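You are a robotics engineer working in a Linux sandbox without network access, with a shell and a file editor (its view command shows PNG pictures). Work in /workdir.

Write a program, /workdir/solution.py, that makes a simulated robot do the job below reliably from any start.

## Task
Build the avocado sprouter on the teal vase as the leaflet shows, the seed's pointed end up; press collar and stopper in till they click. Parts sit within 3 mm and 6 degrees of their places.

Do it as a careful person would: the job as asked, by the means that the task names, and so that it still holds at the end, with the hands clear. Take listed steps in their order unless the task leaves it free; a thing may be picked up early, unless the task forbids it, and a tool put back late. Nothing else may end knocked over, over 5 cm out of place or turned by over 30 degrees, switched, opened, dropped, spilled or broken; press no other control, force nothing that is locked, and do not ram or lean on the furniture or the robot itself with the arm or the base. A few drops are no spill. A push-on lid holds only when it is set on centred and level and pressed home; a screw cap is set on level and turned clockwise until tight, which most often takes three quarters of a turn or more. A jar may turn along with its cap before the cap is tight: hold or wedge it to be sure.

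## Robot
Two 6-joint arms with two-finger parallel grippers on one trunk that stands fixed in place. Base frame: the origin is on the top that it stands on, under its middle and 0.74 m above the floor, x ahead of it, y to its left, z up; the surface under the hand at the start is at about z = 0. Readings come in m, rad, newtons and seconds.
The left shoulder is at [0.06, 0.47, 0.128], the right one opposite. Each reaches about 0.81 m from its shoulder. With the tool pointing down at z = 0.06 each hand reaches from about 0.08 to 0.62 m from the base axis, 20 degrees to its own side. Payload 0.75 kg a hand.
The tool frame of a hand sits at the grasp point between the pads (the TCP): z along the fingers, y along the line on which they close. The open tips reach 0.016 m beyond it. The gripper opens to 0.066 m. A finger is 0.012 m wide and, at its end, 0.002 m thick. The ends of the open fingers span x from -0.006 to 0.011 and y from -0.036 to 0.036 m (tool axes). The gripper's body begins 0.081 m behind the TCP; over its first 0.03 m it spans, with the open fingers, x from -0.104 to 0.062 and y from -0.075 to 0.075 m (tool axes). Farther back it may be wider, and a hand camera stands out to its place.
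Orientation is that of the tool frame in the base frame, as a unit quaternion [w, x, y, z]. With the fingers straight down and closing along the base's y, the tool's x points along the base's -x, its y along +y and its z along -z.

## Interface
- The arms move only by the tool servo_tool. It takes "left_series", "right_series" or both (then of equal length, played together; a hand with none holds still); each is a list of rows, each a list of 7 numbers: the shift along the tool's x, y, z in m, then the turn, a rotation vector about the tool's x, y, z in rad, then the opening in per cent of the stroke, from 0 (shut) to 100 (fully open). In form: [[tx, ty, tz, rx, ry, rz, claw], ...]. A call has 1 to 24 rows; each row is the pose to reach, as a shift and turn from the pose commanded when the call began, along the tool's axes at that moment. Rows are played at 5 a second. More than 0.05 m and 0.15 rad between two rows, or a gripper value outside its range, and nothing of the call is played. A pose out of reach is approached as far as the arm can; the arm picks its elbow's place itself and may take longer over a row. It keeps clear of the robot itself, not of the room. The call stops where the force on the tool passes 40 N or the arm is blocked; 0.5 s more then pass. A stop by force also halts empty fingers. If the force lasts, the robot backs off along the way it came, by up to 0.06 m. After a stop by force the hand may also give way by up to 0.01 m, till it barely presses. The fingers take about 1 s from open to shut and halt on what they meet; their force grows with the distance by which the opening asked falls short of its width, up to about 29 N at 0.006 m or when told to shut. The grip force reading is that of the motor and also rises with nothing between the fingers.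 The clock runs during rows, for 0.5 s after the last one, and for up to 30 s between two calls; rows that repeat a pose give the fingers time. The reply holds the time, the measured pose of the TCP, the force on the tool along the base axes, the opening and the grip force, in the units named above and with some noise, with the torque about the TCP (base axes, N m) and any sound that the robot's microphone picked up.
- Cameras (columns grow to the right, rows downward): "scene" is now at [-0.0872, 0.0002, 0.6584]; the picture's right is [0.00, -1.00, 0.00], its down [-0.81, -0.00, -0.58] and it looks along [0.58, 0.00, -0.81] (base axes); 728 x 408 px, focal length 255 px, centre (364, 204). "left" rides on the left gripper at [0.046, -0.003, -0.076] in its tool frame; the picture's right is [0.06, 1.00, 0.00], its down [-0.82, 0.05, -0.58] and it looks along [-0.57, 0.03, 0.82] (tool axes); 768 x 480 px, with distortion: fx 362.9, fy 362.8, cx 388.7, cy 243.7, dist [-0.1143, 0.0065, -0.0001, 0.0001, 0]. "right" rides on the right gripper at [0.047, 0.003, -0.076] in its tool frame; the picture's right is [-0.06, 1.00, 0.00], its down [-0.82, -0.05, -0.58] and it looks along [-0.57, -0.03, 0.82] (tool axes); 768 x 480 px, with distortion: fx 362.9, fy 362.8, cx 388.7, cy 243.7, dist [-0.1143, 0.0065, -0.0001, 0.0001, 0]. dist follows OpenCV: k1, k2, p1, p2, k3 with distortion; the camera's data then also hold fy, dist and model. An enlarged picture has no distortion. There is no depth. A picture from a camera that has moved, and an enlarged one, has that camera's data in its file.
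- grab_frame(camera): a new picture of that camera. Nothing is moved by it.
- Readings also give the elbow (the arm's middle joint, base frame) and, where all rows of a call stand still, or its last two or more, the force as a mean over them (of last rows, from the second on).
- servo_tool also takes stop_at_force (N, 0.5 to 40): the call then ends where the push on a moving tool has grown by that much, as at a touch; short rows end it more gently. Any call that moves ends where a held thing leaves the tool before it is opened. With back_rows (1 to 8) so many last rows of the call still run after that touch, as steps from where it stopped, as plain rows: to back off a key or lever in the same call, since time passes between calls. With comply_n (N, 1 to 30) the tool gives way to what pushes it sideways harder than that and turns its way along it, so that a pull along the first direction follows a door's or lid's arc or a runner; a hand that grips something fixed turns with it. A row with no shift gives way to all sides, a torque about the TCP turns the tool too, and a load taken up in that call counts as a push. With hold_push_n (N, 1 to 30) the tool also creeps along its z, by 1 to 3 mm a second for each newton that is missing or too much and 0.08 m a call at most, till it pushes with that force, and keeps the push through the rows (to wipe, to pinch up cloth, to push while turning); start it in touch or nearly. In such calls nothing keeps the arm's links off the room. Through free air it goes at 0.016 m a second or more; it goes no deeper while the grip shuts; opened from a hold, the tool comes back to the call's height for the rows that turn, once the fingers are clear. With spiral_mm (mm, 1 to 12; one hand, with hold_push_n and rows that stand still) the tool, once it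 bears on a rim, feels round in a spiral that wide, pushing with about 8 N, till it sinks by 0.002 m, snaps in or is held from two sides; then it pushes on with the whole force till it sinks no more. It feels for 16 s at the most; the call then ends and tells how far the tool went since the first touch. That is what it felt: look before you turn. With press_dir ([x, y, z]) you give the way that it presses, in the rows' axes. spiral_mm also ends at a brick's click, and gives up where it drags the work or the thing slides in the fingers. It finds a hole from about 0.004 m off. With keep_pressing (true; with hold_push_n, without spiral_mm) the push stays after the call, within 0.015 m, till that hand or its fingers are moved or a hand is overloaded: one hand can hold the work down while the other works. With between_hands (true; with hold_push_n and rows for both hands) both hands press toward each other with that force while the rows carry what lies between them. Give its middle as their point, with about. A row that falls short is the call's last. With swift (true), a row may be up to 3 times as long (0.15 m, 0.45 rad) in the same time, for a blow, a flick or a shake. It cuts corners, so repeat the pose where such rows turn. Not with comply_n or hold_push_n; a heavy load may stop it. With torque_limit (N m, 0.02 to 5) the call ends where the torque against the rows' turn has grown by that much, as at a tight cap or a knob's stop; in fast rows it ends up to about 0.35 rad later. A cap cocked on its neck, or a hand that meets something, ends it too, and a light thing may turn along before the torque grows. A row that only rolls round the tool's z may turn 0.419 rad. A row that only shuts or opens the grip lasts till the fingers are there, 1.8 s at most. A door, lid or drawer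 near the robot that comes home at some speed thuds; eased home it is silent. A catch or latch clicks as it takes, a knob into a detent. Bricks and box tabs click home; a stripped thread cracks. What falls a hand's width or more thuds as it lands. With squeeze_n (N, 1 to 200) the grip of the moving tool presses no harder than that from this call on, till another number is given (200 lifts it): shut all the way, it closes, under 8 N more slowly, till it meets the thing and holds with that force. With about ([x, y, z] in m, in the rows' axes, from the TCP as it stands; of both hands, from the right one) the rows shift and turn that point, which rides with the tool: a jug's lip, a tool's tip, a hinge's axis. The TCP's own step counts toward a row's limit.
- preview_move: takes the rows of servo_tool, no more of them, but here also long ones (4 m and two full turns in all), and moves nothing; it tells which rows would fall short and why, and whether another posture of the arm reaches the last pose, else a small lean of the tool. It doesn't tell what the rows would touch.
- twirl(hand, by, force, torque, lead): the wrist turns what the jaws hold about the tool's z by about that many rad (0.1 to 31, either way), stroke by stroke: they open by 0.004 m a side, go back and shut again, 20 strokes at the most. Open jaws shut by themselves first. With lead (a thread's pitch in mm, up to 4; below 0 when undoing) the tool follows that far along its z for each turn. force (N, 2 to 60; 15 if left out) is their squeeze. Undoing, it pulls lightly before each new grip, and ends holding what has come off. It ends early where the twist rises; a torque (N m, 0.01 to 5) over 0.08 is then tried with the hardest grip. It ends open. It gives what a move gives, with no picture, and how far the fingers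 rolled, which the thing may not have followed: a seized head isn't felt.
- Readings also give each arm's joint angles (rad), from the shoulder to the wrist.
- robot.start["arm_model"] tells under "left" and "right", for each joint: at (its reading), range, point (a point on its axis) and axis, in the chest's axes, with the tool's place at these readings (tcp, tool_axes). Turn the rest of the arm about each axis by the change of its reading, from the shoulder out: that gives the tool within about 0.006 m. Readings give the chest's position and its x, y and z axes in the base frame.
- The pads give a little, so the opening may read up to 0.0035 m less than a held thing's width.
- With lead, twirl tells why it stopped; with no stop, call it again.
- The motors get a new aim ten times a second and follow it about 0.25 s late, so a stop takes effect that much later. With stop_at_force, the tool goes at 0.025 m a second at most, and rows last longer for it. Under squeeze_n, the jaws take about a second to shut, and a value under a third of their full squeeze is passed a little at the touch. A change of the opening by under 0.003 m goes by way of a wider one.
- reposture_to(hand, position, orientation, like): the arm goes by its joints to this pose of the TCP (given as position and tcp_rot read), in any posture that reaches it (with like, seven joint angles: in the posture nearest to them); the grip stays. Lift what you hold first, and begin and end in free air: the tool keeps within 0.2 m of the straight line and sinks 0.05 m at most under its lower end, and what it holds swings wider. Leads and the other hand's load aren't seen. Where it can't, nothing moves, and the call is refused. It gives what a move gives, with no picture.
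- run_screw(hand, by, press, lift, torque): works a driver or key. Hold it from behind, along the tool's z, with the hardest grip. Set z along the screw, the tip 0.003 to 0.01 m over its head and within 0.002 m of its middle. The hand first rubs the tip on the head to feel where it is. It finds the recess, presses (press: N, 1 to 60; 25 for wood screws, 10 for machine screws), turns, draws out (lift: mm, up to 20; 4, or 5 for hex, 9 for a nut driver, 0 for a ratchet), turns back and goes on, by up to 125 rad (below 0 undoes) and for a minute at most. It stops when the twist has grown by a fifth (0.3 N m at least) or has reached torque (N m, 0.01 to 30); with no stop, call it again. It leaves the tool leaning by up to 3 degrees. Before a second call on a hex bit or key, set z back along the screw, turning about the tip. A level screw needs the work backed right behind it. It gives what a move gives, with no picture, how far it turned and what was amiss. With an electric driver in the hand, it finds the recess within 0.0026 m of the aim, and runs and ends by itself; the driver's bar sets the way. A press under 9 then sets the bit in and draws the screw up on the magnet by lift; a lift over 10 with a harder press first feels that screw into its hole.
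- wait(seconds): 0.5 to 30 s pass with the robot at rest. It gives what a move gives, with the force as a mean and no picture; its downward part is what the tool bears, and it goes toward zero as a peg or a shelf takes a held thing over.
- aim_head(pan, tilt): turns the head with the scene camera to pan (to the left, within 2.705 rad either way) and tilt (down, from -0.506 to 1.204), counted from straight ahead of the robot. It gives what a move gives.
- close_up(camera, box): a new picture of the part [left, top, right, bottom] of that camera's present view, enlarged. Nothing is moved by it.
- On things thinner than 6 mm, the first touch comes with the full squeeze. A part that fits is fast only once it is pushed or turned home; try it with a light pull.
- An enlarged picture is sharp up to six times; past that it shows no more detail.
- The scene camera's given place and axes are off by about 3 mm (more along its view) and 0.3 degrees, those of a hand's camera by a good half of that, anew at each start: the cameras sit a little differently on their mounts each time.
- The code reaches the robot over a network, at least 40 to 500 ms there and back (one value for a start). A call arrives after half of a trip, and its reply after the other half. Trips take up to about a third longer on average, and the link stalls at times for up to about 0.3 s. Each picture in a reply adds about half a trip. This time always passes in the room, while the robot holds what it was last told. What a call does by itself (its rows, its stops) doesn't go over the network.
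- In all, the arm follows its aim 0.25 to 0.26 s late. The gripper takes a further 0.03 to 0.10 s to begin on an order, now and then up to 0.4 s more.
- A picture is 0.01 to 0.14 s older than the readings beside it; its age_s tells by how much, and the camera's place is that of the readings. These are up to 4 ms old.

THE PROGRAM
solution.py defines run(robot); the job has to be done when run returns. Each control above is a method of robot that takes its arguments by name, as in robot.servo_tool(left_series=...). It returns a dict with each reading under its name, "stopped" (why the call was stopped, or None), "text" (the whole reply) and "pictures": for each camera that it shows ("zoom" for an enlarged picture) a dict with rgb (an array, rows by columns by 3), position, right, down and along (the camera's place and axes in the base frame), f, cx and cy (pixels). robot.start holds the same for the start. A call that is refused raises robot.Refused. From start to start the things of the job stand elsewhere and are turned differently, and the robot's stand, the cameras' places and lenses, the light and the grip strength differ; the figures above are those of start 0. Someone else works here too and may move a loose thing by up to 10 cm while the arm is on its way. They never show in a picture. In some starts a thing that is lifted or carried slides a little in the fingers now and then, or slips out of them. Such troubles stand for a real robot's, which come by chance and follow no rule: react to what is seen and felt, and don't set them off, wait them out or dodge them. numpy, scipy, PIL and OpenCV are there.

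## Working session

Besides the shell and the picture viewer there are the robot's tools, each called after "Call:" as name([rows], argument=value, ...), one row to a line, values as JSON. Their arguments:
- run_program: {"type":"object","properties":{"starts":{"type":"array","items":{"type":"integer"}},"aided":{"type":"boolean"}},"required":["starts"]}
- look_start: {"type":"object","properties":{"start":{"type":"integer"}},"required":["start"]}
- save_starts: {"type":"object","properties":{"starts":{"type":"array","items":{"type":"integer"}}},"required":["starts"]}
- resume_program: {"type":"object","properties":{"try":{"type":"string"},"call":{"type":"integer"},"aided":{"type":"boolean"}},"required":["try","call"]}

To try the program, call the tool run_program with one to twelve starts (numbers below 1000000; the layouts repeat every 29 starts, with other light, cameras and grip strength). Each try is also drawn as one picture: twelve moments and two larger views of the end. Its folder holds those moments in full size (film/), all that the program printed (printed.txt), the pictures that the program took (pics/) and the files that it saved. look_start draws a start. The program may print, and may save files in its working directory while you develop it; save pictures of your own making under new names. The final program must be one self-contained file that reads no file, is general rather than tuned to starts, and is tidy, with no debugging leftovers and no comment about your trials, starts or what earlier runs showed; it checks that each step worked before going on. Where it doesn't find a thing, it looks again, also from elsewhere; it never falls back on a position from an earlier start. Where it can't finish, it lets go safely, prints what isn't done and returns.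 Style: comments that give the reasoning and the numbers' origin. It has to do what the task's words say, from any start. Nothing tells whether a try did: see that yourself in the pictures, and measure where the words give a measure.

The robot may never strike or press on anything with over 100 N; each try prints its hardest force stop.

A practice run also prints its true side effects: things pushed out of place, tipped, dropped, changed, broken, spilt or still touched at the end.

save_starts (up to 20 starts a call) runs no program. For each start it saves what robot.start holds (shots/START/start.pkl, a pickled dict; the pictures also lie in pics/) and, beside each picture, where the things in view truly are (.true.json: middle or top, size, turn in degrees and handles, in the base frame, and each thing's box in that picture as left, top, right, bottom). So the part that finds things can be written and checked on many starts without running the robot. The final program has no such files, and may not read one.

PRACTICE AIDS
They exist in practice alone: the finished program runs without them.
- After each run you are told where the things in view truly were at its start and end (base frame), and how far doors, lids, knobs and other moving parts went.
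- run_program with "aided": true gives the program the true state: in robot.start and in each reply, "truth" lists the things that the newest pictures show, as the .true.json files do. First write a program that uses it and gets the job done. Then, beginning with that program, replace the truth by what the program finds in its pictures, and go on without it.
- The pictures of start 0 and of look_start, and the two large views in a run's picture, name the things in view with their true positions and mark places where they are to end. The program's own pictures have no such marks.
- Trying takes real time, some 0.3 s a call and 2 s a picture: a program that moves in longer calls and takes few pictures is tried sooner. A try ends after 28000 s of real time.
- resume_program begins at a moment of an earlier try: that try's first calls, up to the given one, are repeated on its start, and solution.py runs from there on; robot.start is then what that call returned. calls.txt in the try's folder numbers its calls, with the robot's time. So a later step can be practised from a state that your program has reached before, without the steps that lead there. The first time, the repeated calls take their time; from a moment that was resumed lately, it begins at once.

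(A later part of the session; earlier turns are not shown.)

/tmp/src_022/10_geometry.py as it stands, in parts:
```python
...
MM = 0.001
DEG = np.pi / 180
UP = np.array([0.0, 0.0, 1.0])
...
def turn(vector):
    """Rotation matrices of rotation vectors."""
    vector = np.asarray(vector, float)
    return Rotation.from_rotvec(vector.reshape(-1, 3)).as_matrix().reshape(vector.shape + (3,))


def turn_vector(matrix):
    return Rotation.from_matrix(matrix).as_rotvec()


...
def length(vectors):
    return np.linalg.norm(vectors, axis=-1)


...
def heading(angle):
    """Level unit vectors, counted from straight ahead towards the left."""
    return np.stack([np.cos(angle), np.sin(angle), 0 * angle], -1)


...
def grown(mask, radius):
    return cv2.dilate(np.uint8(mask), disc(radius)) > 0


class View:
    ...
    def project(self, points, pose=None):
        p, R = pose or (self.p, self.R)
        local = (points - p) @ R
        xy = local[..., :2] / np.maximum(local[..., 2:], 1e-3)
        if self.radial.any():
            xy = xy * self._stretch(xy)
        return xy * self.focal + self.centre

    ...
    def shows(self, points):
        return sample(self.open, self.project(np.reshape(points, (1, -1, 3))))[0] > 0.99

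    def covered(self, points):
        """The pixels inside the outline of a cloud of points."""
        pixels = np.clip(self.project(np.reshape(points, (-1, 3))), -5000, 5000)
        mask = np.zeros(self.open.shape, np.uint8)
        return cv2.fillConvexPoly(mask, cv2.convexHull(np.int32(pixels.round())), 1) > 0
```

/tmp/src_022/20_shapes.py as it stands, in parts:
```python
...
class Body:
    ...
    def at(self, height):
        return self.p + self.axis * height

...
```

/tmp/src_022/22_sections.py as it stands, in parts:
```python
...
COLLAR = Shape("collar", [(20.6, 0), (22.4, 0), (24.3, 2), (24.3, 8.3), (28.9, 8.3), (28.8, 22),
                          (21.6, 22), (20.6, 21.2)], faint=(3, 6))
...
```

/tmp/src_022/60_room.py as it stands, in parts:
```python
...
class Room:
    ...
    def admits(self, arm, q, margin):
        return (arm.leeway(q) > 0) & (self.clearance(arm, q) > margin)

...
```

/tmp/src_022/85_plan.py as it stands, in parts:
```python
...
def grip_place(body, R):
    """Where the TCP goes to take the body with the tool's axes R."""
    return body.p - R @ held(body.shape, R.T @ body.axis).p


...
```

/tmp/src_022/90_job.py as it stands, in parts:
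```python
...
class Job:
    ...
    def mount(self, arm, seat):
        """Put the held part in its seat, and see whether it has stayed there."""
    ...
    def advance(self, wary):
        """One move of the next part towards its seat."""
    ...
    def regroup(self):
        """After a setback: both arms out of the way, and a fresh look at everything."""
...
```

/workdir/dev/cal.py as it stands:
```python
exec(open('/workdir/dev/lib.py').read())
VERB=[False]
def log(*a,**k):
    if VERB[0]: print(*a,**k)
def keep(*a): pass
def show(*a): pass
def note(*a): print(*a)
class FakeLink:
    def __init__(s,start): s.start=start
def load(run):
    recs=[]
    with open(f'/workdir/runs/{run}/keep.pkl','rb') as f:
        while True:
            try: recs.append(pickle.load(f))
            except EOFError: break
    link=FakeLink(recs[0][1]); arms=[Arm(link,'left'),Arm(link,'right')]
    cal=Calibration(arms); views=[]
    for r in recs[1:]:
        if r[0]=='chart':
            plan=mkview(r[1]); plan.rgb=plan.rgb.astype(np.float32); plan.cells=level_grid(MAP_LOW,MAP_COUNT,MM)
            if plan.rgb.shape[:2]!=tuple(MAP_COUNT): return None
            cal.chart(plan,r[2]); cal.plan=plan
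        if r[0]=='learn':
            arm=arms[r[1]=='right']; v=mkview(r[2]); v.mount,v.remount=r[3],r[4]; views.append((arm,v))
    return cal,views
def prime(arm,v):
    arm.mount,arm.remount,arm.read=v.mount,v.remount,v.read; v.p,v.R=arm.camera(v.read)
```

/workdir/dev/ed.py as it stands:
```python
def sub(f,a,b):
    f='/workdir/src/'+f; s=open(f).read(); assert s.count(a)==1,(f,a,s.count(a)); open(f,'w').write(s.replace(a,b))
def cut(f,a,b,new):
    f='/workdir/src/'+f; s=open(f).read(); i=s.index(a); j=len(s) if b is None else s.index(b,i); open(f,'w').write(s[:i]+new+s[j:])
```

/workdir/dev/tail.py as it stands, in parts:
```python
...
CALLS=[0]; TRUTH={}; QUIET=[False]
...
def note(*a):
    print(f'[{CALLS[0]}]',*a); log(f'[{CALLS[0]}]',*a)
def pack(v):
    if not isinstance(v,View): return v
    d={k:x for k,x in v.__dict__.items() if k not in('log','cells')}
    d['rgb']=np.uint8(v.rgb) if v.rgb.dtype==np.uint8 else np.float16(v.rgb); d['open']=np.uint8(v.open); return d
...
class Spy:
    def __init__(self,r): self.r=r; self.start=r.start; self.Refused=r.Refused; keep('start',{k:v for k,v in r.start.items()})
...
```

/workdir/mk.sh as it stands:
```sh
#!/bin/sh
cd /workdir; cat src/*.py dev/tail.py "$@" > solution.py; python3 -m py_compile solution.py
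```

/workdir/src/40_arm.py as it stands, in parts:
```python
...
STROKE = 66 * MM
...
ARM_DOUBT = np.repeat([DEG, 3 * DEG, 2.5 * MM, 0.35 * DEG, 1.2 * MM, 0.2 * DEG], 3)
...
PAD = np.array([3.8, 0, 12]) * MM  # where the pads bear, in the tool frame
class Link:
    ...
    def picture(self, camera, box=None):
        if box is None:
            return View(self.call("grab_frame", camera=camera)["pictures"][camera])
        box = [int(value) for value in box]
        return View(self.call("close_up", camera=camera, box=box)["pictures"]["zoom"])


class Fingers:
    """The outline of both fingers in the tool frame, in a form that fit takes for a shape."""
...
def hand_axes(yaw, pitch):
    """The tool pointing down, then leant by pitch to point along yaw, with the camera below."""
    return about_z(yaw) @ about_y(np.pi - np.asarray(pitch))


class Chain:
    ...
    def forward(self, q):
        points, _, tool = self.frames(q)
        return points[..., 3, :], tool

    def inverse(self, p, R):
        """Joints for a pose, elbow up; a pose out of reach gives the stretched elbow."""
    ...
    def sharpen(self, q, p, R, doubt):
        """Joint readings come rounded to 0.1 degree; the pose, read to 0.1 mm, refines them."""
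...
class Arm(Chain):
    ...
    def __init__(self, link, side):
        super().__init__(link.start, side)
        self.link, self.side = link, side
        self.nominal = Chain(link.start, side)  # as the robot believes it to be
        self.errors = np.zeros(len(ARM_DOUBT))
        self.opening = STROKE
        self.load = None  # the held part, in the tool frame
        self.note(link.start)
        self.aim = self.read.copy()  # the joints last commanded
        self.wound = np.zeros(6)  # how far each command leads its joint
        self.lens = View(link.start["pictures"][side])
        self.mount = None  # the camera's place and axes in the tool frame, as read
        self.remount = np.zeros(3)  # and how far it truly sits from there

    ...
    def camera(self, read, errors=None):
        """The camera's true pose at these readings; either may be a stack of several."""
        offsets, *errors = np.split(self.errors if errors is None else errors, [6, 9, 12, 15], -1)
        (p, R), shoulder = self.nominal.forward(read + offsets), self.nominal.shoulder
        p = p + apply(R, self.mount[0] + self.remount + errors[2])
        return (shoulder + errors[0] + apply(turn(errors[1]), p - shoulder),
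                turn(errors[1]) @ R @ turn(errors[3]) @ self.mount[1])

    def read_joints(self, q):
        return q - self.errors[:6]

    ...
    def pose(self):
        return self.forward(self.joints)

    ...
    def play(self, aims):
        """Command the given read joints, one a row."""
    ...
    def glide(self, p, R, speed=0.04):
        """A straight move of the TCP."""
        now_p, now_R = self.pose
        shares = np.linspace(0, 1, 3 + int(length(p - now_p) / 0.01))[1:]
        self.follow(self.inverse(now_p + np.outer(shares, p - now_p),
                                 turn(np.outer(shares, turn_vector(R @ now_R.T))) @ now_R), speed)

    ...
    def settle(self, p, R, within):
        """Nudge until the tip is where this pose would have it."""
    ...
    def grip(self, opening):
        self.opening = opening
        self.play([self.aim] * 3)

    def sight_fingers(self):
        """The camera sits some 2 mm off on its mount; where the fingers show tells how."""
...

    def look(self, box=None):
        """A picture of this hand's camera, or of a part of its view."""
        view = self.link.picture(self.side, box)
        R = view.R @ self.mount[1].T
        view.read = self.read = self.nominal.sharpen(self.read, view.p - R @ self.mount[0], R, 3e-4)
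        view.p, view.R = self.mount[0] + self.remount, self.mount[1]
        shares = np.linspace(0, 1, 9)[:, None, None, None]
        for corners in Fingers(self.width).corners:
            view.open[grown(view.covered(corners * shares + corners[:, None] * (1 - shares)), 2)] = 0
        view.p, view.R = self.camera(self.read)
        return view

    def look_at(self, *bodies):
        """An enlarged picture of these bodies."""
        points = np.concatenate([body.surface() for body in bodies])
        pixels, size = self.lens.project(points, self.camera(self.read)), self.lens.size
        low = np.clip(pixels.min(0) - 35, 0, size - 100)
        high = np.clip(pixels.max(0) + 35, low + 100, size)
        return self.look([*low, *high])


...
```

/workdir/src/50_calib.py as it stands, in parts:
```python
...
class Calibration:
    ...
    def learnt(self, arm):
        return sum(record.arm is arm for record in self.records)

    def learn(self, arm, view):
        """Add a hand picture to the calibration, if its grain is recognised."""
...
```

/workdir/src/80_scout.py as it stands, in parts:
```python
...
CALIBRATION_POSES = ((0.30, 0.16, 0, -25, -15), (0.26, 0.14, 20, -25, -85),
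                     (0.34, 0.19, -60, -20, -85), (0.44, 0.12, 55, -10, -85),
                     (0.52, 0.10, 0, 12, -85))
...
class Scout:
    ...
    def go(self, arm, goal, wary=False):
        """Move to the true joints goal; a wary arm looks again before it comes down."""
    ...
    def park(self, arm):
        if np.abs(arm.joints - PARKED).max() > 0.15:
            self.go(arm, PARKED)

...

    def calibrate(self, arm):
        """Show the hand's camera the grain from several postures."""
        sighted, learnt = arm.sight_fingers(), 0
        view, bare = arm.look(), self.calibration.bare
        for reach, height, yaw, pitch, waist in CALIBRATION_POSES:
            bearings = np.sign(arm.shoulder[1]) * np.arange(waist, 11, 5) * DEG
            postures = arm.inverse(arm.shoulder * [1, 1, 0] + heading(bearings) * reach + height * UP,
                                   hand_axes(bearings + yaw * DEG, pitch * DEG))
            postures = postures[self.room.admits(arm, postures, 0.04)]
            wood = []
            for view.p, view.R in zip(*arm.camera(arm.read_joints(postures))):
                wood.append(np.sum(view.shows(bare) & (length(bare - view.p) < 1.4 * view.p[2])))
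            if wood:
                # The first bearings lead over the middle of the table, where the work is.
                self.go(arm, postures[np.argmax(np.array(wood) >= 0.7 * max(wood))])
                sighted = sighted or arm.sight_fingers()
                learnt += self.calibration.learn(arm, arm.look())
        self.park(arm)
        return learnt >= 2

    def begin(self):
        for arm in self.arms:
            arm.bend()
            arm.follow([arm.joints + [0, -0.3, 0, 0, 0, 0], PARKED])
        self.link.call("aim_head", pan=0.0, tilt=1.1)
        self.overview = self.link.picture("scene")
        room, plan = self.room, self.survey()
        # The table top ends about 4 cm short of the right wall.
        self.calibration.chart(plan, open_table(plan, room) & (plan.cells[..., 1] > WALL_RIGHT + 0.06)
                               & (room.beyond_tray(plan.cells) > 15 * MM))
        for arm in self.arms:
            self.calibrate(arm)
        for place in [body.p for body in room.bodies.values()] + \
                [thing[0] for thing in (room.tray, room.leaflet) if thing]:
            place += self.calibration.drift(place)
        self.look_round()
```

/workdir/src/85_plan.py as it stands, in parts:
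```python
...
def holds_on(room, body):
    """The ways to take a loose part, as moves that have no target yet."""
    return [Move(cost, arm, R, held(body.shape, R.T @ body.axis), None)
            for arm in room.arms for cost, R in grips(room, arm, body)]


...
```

```bash
cd /workdir && cat > /tmp/e.py <<'EOF'
exec(open('/workdir/dev/ed.py').read())
cut('80_scout.py','    def calibrate(self','    def begin(self','''    def over_grain(self, arm, reach, height, yaw, pitch, waist):
        """The joints for a calibration pose, with the waist turned to where it sees bare wood."""
        bearings = np.sign(arm.shoulder[1]) * np.arange(waist, 11, 5) * DEG
        postures = arm.inverse(arm.shoulder * [1, 1, 0] + heading(bearings) * reach + height * UP,
                               hand_axes(bearings + yaw * DEG, pitch * DEG))
        postures = postures[self.room.admits(arm, postures, 0.04)]
        view, bare, wood = arm.mask_fingers(arm.lens), self.calibration.bare, []
        for view.p, view.R in zip(*arm.camera(arm.read_joints(postures))):
            wood.append(np.sum(view.shows(bare) & (length(bare - view.p) < 1.4 * view.p[2])))
        # The first bearings lead over the middle of the table, where the work is.
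        return postures[np.argmax(np.array(wood) >= 0.7 * max(wood))] if wood else None

    def calibrate(self, arm):
        """Show the hand's camera the grain from several postures, if need be again from higher."""
        sighted = arm.sight_fingers()
        for rise, enough in ((0.0, 5), (0.06, 4)):
            for reach, height, *angles in CALIBRATION_POSES:
                q = self.over_grain(arm, reach, height + rise, *angles)
                if q is not None and self.calibration.learnt(arm) < enough:
                    self.go(arm, q)
                    sighted = sighted or arm.sight_fingers()
                    self.calibration.learn(arm, arm.look())
        self.park(arm)
        arm.calibrated = self.calibration.learnt(arm) >= 3

''')
cut('40_arm.py','    def look(self, box','    def look_at(','''    def mask_fingers(self, view):
        view.p, view.R = self.mount[0] + self.remount, self.mount[1]
        shares = np.linspace(0, 1, 9)[:, None, None, None]
        for corners in Fingers(self.width).corners:
            view.open[grown(view.covered(corners * shares + corners[:, None] * (1 - shares)), 2)] = 0
        view.p, view.R = self.camera(self.read)
        return view

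    def look(self, box=None):
        """A picture of this hand's camera, or of a part of its view."""
        view = self.link.picture(self.side, box)
        R = view.R @ self.mount[1].T
        view.read = self.read = self.nominal.sharpen(self.read, view.p - R @ self.mount[0], R, 3e-4)
        return self.mask_fingers(view)

''')
sub('40_arm.py','''        self.errors = np.zeros(len(ARM_DOUBT))
''','''        self.errors, self.calibrated = np.zeros(len(ARM_DOUBT)), False
''')
sub('85_plan.py','for arm in room.arms for cost, R in grips','for arm in room.arms if arm.calibrated for cost, R in grips')
EOF
python3 /tmp/e.py; ./mk.sh dev/x1.py
```

```text
(no output)
```

Call:
run_program(starts=[58], aided=true)

```text
start 58: the program ran to its end; ended at 292 s after 238 calls; force stops 0; side effects: none; picture: runs/024_start58/film.png
truly, at the start (base frame, m): sprouting vase middle [0.332, 0.074, 0.056], turned 119.0 degrees; seed cradle middle [0.438, -0.219, 0.01], turned 23.0 degrees; avocado seed middle [0.149, -0.231, 0.022], turned 28.0 degrees; glass dome middle [0.244, -0.322, 0.042], turned -26.0 degrees; cork collar middle [0.215, 0.005, 0.011], turned 158.0 degrees; vent stopper middle [0.2, -0.082, 0.013], turned -94.0 degrees; sprouter parts tray middle [0.322, -0.17, 0.007], turned -90.0 degrees; sprouter leaflet middle [0.592, -0.034, 0.133], turned -86.0 degrees
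truly, at the end (base frame, m): sprouting vase middle [0.332, 0.074, 0.056], turned 119.0 degrees; seed cradle middle [0.438, -0.219, 0.01], turned 23.0 degrees; avocado seed middle [0.149, -0.231, 0.022], turned 28.0 degrees; glass dome middle [0.244, -0.322, 0.042], turned -26.0 degrees; cork collar middle [0.332, 0.074, 0.115], turned 177.0 degrees; vent stopper middle [0.2, -0.082, 0.013], turned -94.0 degrees; sprouter parts tray middle [0.322, -0.17, 0.007], turned -90.0 degrees; sprouter leaflet middle [0.592, -0.034, 0.133], turned -86.0 degrees
[43] collar left 0.92 pitch 10 [0.333 0.072 0.104]
[74]    heard snap stopped None
[83] start [ 1.6  0.1 35.6] [ 0.4 -1.6  2.3]
[92] press90 [ 0.4 25.1  0.9] [ 2.6 -3.4  9. ]
[95] drag0 [ 0.6 25.1  0.8] [ 1.5 -2.7  8.3]
[98] drag0 [ 0.7 25.   0.9] [-0.8  0.1  3.5]
[101] drag0 [ 1.3 24.8  1. ] [-0.7 -1.3  5. ]
[104] drag0 [ 1.5 24.7  1. ] [-2.9  1.5  2.7]
[108] lift [ 2.1 28.7  8.6] [-2.5  4.7 -1.8]
[116] press90 [-0.3 24.7  0.9] [ 0.8 -1.4  9.8]
[119] drag180 [-0.2 24.7  0.9] [ 3.  -2.4  6.7]
[122] drag180 [-0.2 24.7  0.9] [ 4.9 -4.6  7.9]
[125] drag180 [-0.4 24.7  1. ] [ 2.4 -2.   4.1]
[128] drag180 [-0.5 24.8  1. ] [ 4.2 -2.7  4.9]
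[132] lift [-2.7 24.   9.2] [-4.5  6.1 -2.2]
[139] press0 [25.1  0.   1.1] [ 2.6 -4.  10.8]
[142] drag90 [25.2  0.   1.1] [0.4 0.2 2.8]
[145] drag90 [25.2  1.   1.2] [-0.8 -0.5  3.4]
[148] drag90 [24.4  1.9  1. ] [ 0.1 -0.8  3.4]
[151] drag90 [24.4  2.   0.9] [ 0.6 -2.2  4.1]
[155] lift [23.5  2.3  7.1] [ 1.4 -0.7 -3.9]
[167] press180 [-25.2  -1.2   1.1] [ 2.4 -3.3  9.1]
[170] drag270 [-25.   -1.2   1.2] [0.7 0.2 8.5]
[173] drag270 [-25.1  -2.1   1. ] [ 1.6 -2.5  8.9]
[176] drag270 [-25.1  -2.7   1. ] [0.4 1.  6.7]
[179] drag270 [-25.1  -2.8   0.9] [-3.7  6.6 -0.2]
[183] lift [-24.8  -3.2  11. ] [-0.2  0.7 -4.1]
[196] press90 [ 0.1 24.9  1. ] [ 2.7 -4.1  9.5]
[199] drag90 [ 0.1 24.9  1. ] [ 0.7 -0.9  6.3]
[202] drag90 [ 0.1 25.   1. ] [ 2.5 -3.8  7.1]
[205] drag90 [-0.2 25.9  1.2] [ 1.2 -4.2  5.2]
[208] drag90 [-0.7 27.   1.1] [ 0.7 -1.4  7.2]
[212] lift [ 0.2 29.4 12.5] [-4.1  5.3 -2.2]
[222] press90 [ 0.1 24.9  1. ] [ 1.3 -1.8  9.7]
[225] drag270 [ 0.2 24.9  0.9] [ 2.  -1.1 11.8]
[228] drag270 [ 0.3 24.8  1. ] [0.  0.5 9.7]
[231] drag270 [ 0.4 24.6  1. ] [ 0.4  2.8 13.4]
[234] drag270 [ 0.5 24.6  1. ] [-4.3  7.5  9.1]
[238] lift [ 0.9 25.8  8.4] [-3.3  5.5 -0.1]
```

```bash
cd /workdir && grep -E "lower|set |heard" runs/024_start58/log.txt | cut -c1-150; cat > dev/x1a.py <<'EOF'
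exec(open('/workdir/dev/cal.py').read())
O=pickle.load(open(f'/workdir/runs/{sys.argv[1]}/o.pkl','rb'))
ims=[cv2.resize(O[i][k]['rgb'][...,::-1],(512,320)) for i in map(int,sys.argv[2:]) for k in(5,6)]
cv2.imwrite('/tmp/m.png',np.vstack([np.hstack(ims[0::2]),np.hstack(ims[1::2])]))
EOF
python3 dev/x1a.py 024_start58 0 5 36
```

```text
   lower [-0.7  0.  13.7] tilt 1.8 push -0.8 False
   lower [ 2.1  1.5 13.4] tilt 1.6 push -1.3 False
   lower [ 2.   0.4 11.5] tilt 1.2 push -0.5 False
   lower [-0.4 -0.5  9.4] tilt 1.4 push -0.3 False
   lower [-0.2  1.1  6. ] tilt 1.4 push -0.1 False
   lower [0.8 0.8 5.2] tilt 1.2 push -0.6 False
   lower [1.  0.8 1.3] tilt 1.0 push 0.0 False
   lower [1.2 0.5 1.2] tilt 0.9 push 0.9 False
[74]    heard snap stopped None
   lower [1.4 0.9 0.3] tilt 0.9 push 0.5 True
  set [ 0.1 -0.   0.3] [0.3 0.1] 0.86 | true [0.332, 0.074, 0.115] tilt 0 mine [332.8  71.3 114.9] 0.3
```

View /tmp/m.png

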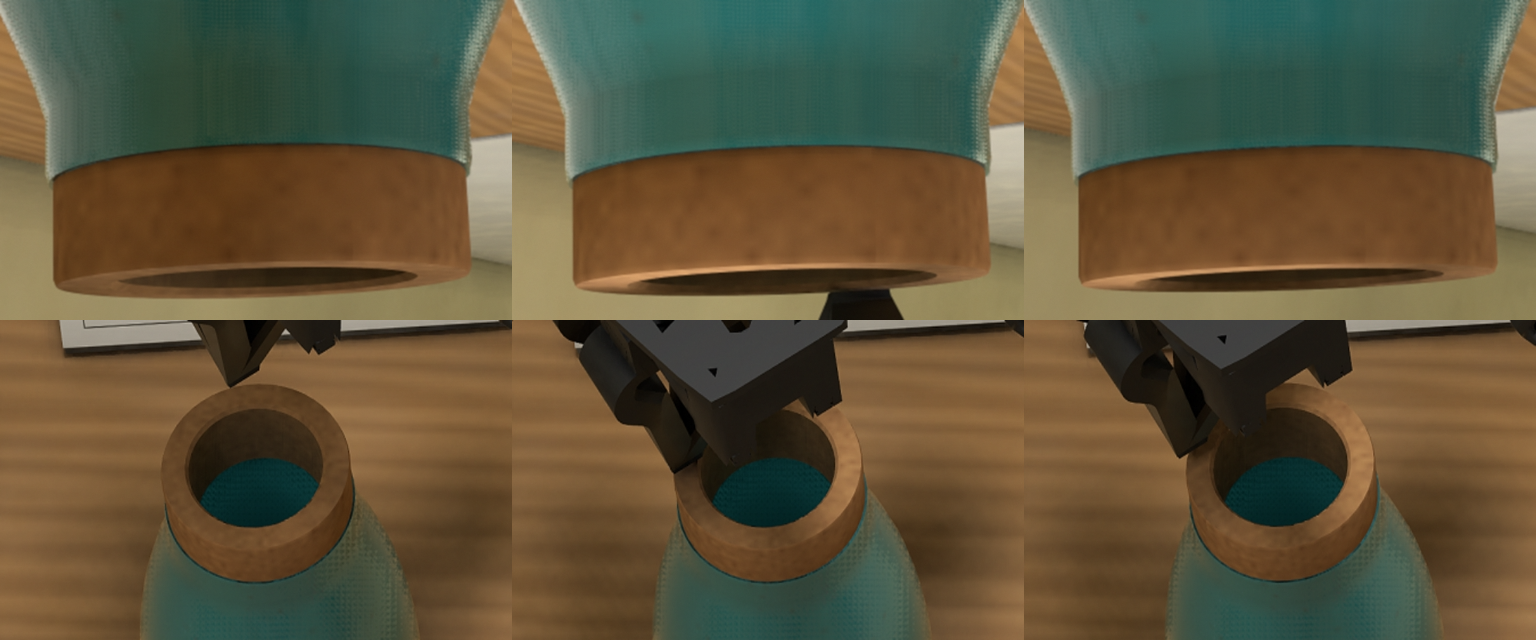

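```bash
cd /workdir && df -h /workdir | tail -1 && du -sh runs && cat >> dev/tail.py <<'EOF'
import os
def snapshot(job):
    G={id(v):k for k,v in Job.__init__.__globals__.items() if isinstance(v,Shape) or isinstance(v,type) and v.__module__==Job.__module__}
    class P(pickle.Pickler):
        def persistent_id(s,o):
            if id(o) in G: return ('g',G[id(o)])
            if isinstance(o,Spy): return ('robot',0)
            if isinstance(o,np.ndarray) and o.size>200000:
                n=f'big_{id(o)}.npy'
                if not os.path.exists(n): np.save(n,o)
                return ('f',n)
    with open(f'state_{CALLS[0]}.pkl','wb') as f: P(f).dump(job)
def restore(robot):
    d,c=open('/workdir/dev/resume.txt').read().split(); CALLS[0]=int(c)
    class U(pickle.Unpickler):
        def persistent_load(s,p): return Job.__init__.__globals__[p[1]] if p[0]=='g' else robot if p[0]=='robot' else np.load(f'/workdir/runs/{d}/{p[1]}')
    job=U(open(f'/workdir/runs/{d}/state_{c}.pkl','rb')).load()
    for a in job.arms: a.play([a.aim])
    return job
EOF
cat > dev/x1.py <<'EOF'
def run(robot):
    robot=Spy(robot); job=Job(robot); sc,room=job.scout,job.room
    sc.begin(); snapshot(job)
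    for i in range(4):
        if room.built: break
        try: job.advance(True)
        except Setback as e: note(e); job.regroup()
    L,Rt=job.arms; c=room.bodies[COLLAR]
    sc.park(L); snapshot(job)
    yaw=np.arctan2(*(c.p-Rt.shoulder)[1::-1]); R=hand_axes(yaw,45*DEG)
    cam=R@Rt.mount[1][:,2]; p=c.at(.009)-cam*.19-R@Rt.mount[0]
    sc.go(Rt,Rt.inverse(p,R))
    yl=np.arctan2(*(c.p-L.shoulder)[1::-1]); RL=hand_axes(yaw-90*DEG,3*DEG)
    sc.go(L,L.inverse(grip_place(c,RL)+.03*UP,RL)); L.glide(grip_place(c,RL)+.015*UP,RL); L.settle(grip_place(c,RL)+.015*UP,RL,.001);L.glide(grip_place(c,RL)+.002*UP,RL); L.settle(grip_place(c,RL)+.001*UP,RL,.0005)
    snapshot(job); note('snap')
EOF
./mk.sh dev/x1.py
```

```text
/dev/vda        252G  3.0G   79G   4% /
1.5G	runs
```

Call:
run_program(starts=[58], aided=true)

```text
start 58: the program ran to its end; ended at 176 s after 89 calls; force stops 0; side effects: none; picture: runs/025_start58/film.png
truly, at the start (base frame, m): sprouting vase middle [0.332, 0.074, 0.056], turned 119.0 degrees; seed cradle middle [0.438, -0.219, 0.01], turned 23.0 degrees; avocado seed middle [0.149, -0.231, 0.022], turned 28.0 degrees; glass dome middle [0.244, -0.322, 0.042], turned -26.0 degrees; cork collar middle [0.215, 0.005, 0.011], turned 158.0 degrees; vent stopper middle [0.2, -0.082, 0.013], turned -94.0 degrees; sprouter parts tray middle [0.322, -0.17, 0.007], turned -90.0 degrees; sprouter leaflet middle [0.592, -0.034, 0.133], turned -86.0 degrees
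truly, at the end (base frame, m): sprouting vase middle [0.332, 0.074, 0.056], turned 119.0 degrees; seed cradle middle [0.438, -0.219, 0.01], turned 23.0 degrees; avocado seed middle [0.149, -0.231, 0.022], turned 28.0 degrees; glass dome middle [0.244, -0.322, 0.042], turned -26.0 degrees; cork collar middle [0.332, 0.074, 0.115], turned 173.0 degrees; vent stopper middle [0.2, -0.082, 0.013], turned -94.0 degrees; sprouter parts tray middle [0.322, -0.17, 0.007], turned -90.0 degrees; sprouter leaflet middle [0.592, -0.034, 0.133], turned -86.0 degrees
[43] collar left 0.92 pitch 10 [0.333 0.071 0.104]
[70]    heard snap stopped None
[89] snap
```

```bash
cd /workdir && cat > dev/x2.py <<'EOF'
def run(robot):
    robot=Spy(robot); job=restore(robot); sc,room=job.scout,job.room
    L,Rt=job.arms; c=room.bodies[COLLAR]; out=[]; p0,R0=L.pose
    def shot(tag):
        pix=Rt.lens.project(c.at(.006),Rt.camera(Rt.read)); v=Rt.look([pix[0]-80,pix[1]-50,pix[0]+80,pix[1]+50])
        out.append((tag,CALLS[0],0,L.force,job.link.latched,pack(v),0,c.p)); note(len(out)-1,tag,np.round((L.pose[0]-p0)/MM,1),np.round(turn_vector(R0.T@L.pose[1])/DEG,1),L.force)
    def mv(tag,d=(0,0,0),r=(0,0,0),n=1):
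        for i in range(n):
            p,R=L.nominal.forward(L.aim); t=p+R@PAD; R=R@turn(np.array(r)*DEG); q=L.nominal.inverse(t-R@PAD+np.array(d)*MM,R)
            L.play([(L.aim+q)/2,q,q]); shot(tag)
    L.grip(0.); shot('grip')
    mv('dn',d=(0,0,-2),n=2)
    mv('roll',r=(1,0,0),n=4); mv('unroll',r=(-1,0,0),n=4)
    mv('twist',r=(0,0,3),n=3); mv('untwist',r=(0,0,-3),n=3)
    L.grip(STROKE); shot('open'); L.grip(0.); shot('grip')
    mv('up',d=(0,0,2),n=12)
    L.grip(STROKE); shot('open'); mv('rest',n=2)
    pickle.dump(out,open('o.pkl','wb'))
EOF
./mk.sh dev/x2.py; echo 025_start58 89 > dev/resume.txt
```

```text
(no output)
```

Call:
resume_program(try="025_start58", call=89, aided=true)

```text
start 58: the program ran to its end; ended at 234 s after 70 calls; force stops 0; side effects: none; picture: runs/026_start58/film.png
truly, at the start (base frame, m): sprouting vase middle [0.332, 0.074, 0.056], turned 119.0 degrees; seed cradle middle [0.438, -0.219, 0.01], turned 23.0 degrees; avocado seed middle [0.149, -0.231, 0.022], turned 28.0 degrees; glass dome middle [0.244, -0.322, 0.042], turned -26.0 degrees; cork collar middle [0.215, 0.005, 0.011], turned 158.0 degrees; vent stopper middle [0.2, -0.082, 0.013], turned -94.0 degrees; sprouter parts tray middle [0.322, -0.17, 0.007], turned -90.0 degrees; sprouter leaflet middle [0.592, -0.034, 0.133], turned -86.0 degrees
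truly, at the end (base frame, m): sprouting vase middle [0.33, 0.075, 0.056], turned 125.0 degrees; seed cradle middle [0.438, -0.219, 0.01], turned 23.0 degrees; avocado seed middle [0.149, -0.231, 0.022], turned 28.0 degrees; glass dome middle [0.244, -0.322, 0.042], turned -26.0 degrees; cork collar middle [0.33, 0.075, 0.116], turned 175.0 degrees; vent stopper middle [0.2, -0.082, 0.013], turned -94.0 degrees; sprouter parts tray middle [0.322, -0.17, 0.007], turned -90.0 degrees; sprouter leaflet middle [0.592, -0.034, 0.133], turned -86.0 degrees
[93] 0 grip [ 0.2  0.1 -0. ] [ 0.  0. -0.] [-2.5  3.1  1.6]
[95] 1 dn [ 0.2  0.1 -0.1] [0.1 0.1 0.1] [-1.6  2.3  3.4]
[97] 2 dn [ 0.2  0.1 -0.1] [0.1 0.1 0.1] [ 0.5 -1.1  8.6]
[99] 3 roll [ 0.4  0.2 -0.3] [ 0.5 -0.2  0.1] [ 0.9 -1.9  9.1]
[101] 4 roll [ 0.8  0.2 -0.5] [ 1.4 -0.4  0.2] [ 2.6 -4.3  9.2]
[103] 5 roll [ 2.   1.  -0.5] [ 2.5 -0.2  0.1] [ 0.8 -3.3  9.6]
[105] 6 roll [ 2.9  1.7 -0.4] [ 3.4 -0.3 -0.3] [ 1.5 -1.9  9.4]
[107] 7 unroll [ 2.7  1.4 -0.5] [ 3.3 -0.5 -0.3] [ 0.3 -0.5  5.6]
[109] 8 unroll [ 1.3  0.3 -0.8] [ 2.5 -0.7  0.2] [-3.   4.5 -0.4]
[111] 9 unroll [ 1.3 -0.1 -1. ] [ 2.  -0.4 -0.6] [-4.1  5.1  0.2]
[113] 10 unroll [-0.2 -1.8 -0.2] [ 0.9 -0.5 -0.5] [-3.2  5.  -0.4]
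[115] 11 twist [-0.2 -2.6  0. ] [ 0.8 -0.3  2. ] [-0.9  0.8  4.2]
[117] 12 twist [-0.4 -3.   0.1] [ 0.8 -0.3  5.1] [-0.4 -0.6  2.1]
[119] 13 twist [-0.4 -3.4 -0.4] [ 0.8 -0.4  7.5] [ 1.4 -2.5  3.6]
[121] 14 untwist [-0.5 -2.4  0. ] [ 0.5 -0.2  5.9] [-2.3  3.6  0.7]
[123] 15 untwist [ 0.1 -2.  -0.5] [ 0.5 -0.2  3.4] [-0.9  0.3  4.9]
[125] 16 untwist [ 0.2 -1.8 -0.5] [ 0.5 -0.1  0.3] [-0.8  1.9  5.6]
[127] 17 open [ 0.5 -1.5 -0.6] [ 0.5 -0.1  0.1] [ 1.1 -1.6  0.5]
[129] 18 grip [ 1.1 -0.9 -0.6] [ 0.4 -0.  -0. ] [-2.2  3.   0.2]
[131] 19 up [ 1.1 -0.8 -0.7] [ 0.4 -0.  -0.1] [-2.6  3.7  0.5]
[133] 20 up [ 0.7 -0.7 -0.7] [ 0.4  0.1 -0.3] [-3.   3.   0.2]
[135] 21 up [ 0.3 -0.1 -0.5] [ 0.3  0.3 -0.5] [-4.   3.7 -1.8]
[136]    heard pop stopped None
[137] 22 up [-0.   0.7  0.7] [ 0.   0.5 -0.1] [-2.5  3.7 -0.3]
[139] 23 up [0.1 0.8 1.6] [-0.   0.6 -0.1] [-2.4  3.2 -2.3]
[141] 24 up [-0.1  0.9  3.3] [-0.1  0.6 -0.1] [-2.3  3.3 -3.3]
[143] 25 up [-0.   1.1  4.2] [-0.1  0.7 -0.2] [-2.3  1.9 -3.6]
[145] 26 up [-0.   0.8  6.6] [-0.1  0.7 -0.2] [-2.4  3.1 -3.4]
[147] 27 up [0.2 0.7 8. ] [-0.2  0.7 -0.2] [-1.7  3.1 -3.3]
[149] 28 up [0.1 1.  9.9] [-0.3  0.8 -0.2] [-2.3  2.3 -3.4]
[151] 29 up [ 0.3  0.4 12.7] [-0.2  0.7 -0.1] [-2.1  2.8 -2.5]
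[153] 30 up [-0.1  0.7 13.3] [-0.3  0.9 -0.1] [-1.2  2.3 -3.6]
[155] 31 open [-0.2  0.5 13.7] [-0.2  0.9 -0.2] [-0.8  0.7 -0.4]
[157] 32 rest [-0.1  0.6 13.7] [-0.2  0.9 -0.2] [-0.3  0.4  0.1]
[159] 33 rest [-0.1  0.6 13.7] [-0.2  0.9 -0.2] [-0.6  0.7  0.6]
```

```bash
cd /workdir && cat > dev/x1a.py <<'EOF'
exec(open('/workdir/dev/cal.py').read())
O=pickle.load(open(f'/workdir/runs/{sys.argv[1]}/o.pkl','rb'))
ims=[cv2.putText(cv2.resize(O[i][5]['rgb'][::-1,::-1,::-1],(512,320)),f'{i} {O[i][0]}',(5,300),0,.8,(255,255,255),2) for i in map(int,sys.argv[2:])]
while len(ims)%3: ims.append(ims[0]*0)
cv2.imwrite('/tmp/m.png',np.vstack([np.hstack(ims[i:i+3]) for i in range(0,len(ims),3)]))
EOF
python3 dev/x1a.py 026_start58 0 6 10 16 17 21 22 23 33
```

```text
(no output)
```

View /tmp/m.png

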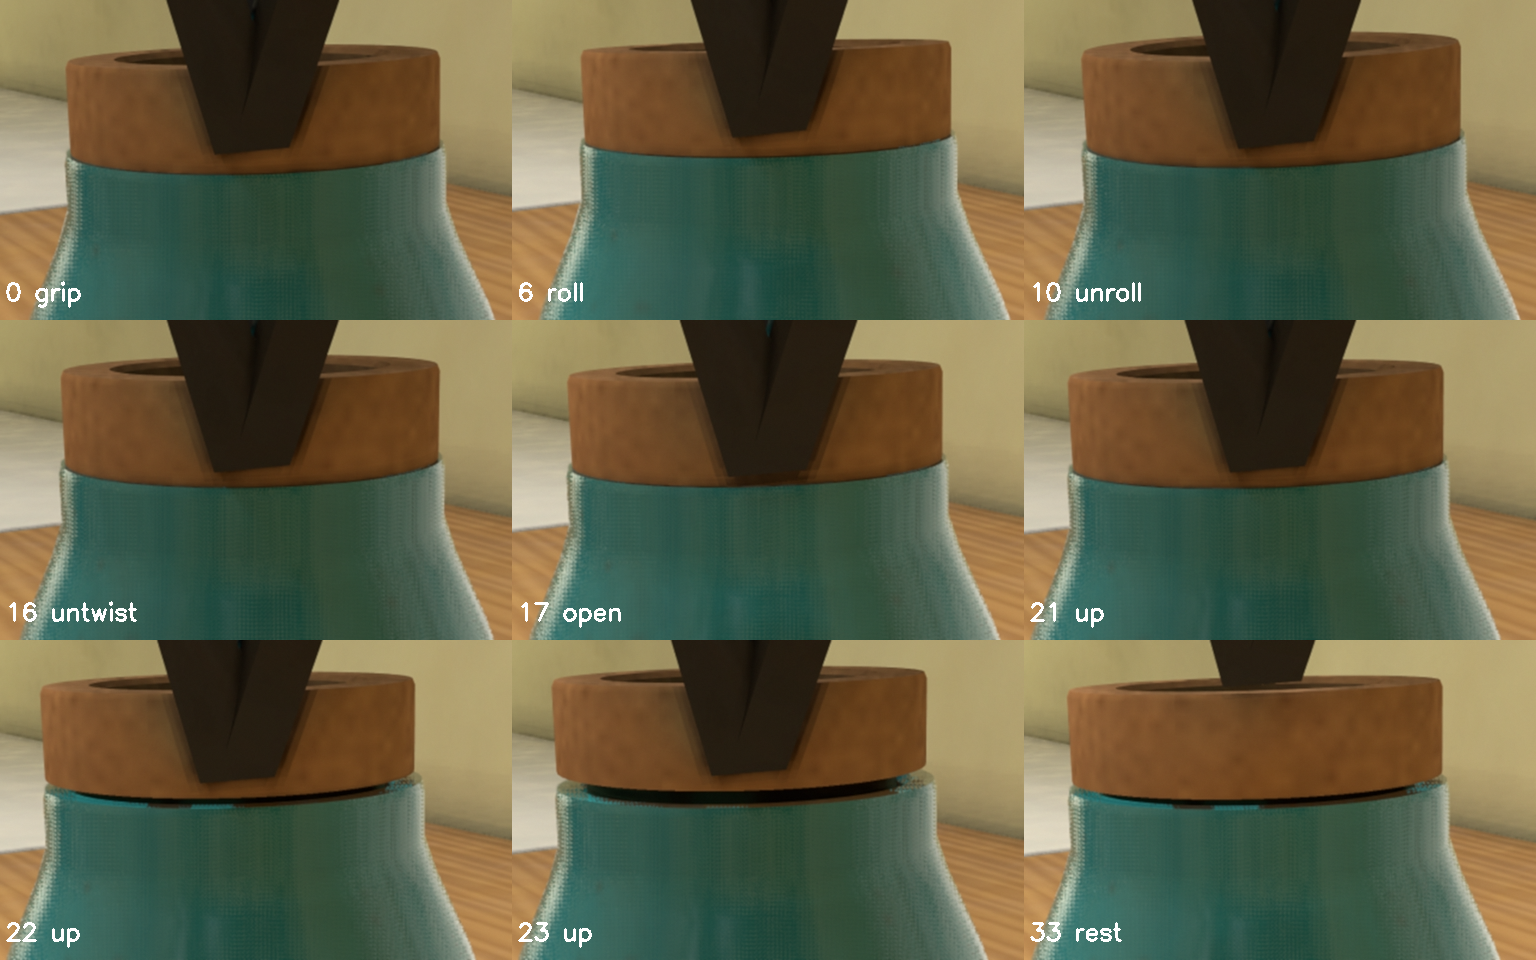

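```bash
cd /workdir && ls runs/022_start64/dbg_{19,20,21}*seat* runs/022_start42/dbg_{18,19,20,21,22}*; ls runs/022_start64/pics | tail -64 | grep png | tr '\n' ' '; grep -nE "close_up|grab" runs/022_start64/calls.txt | tail -22 | cut -d: -f2 | tr '\n' ';'
```

```text
runs/022_start42/dbg_182_load.jpg
runs/022_start42/dbg_182_seat.jpg
runs/022_start42/dbg_194_load.jpg
runs/022_start42/dbg_194_seat.jpg
runs/022_start42/dbg_205_find.jpg
runs/022_start42/dbg_206_find.jpg
runs/022_start42/dbg_211_find.jpg
runs/022_start42/dbg_215_load.jpg
runs/022_start42/dbg_215_seat.jpg
runs/022_start42/dbg_223_load.jpg
runs/022_start42/dbg_223_seat.jpg
runs/022_start64/dbg_192_seat.jpg
runs/022_start64/dbg_202_seat.jpg
runs/022_start64/dbg_205_seat.jpg
runs/022_start64/dbg_214_seat.jpg
runs/022_start64/dbg_217_seat.jpg
155_zoom.png 158_zoom.png 159_right.png 161_right.png 162_zoom.png 174_zoom.png 177_zoom.png 182_zoom.png 198_zoom.png 202_zoom.png 204_zoom.png 205_left.png 207_left.png 208_zoom.png 217_zoom.png 219_zoom.png 224_zoom.png 235_zoom.png 238_zoom.png 248_zoom.png 251_zoom.png 263_zoom.png 265_zoom.png 268_zoom.png 270_right.png 272_right.png 273_zoom.png 285_zoom.png 288_zoom.png 293_zoom.png 307_zoom.png 310_zoom.png 174 273.8 s close_up;175 273.9 s grab_frame;177 277.1 s grab_frame;178 279.9 s close_up;186 292.8 s close_up;188 297.4 s close_up;192 304.3 s close_up;202 317.8 s close_up;205 323.6 s close_up;214 336.2 s close_up;217 342.1 s close_up;228 355.9 s close_up;230 361.3 s close_up;233 370.8 s close_up;234 370.9 s grab_frame;236 373.1 s grab_frame;237 375.8 s close_up;248 390.7 s close_up;251 399.5 s close_up;256 405.8 s close_up;269 421.7 s close_up;272 428.5 s close_up;
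```

```bash
cd /workdir && ls && wc -l src/*.py dev/tail.py && cat mk.sh && ls runs 2>/dev/null | tail; ls -d */ | head -50
```

```text
__pycache__
dev
lay.py
mk.sh
mont.py
pics
runs
shots
solution.py
src
start0
  145 src/10_geometry.py
  125 src/20_shapes.py
   48 src/22_sections.py
  121 src/30_fit.py
  338 src/40_arm.py
  247 src/50_calib.py
  200 src/60_room.py
  130 src/70_survey.py
  202 src/80_scout.py
  127 src/85_plan.py
  270 src/90_job.py
   55 dev/tail.py
 2008 total
#!/bin/sh
cd /workdir; cat src/*.py dev/tail.py "$@" > solution.py; python3 -m py_compile solution.py
022_start42
022_start48
022_start58
022_start61
022_start64
022_start65
023_start58
024_start58
025_start58
026_start58
__pycache__/
dev/
pics/
runs/
shots/
src/
start0/
```

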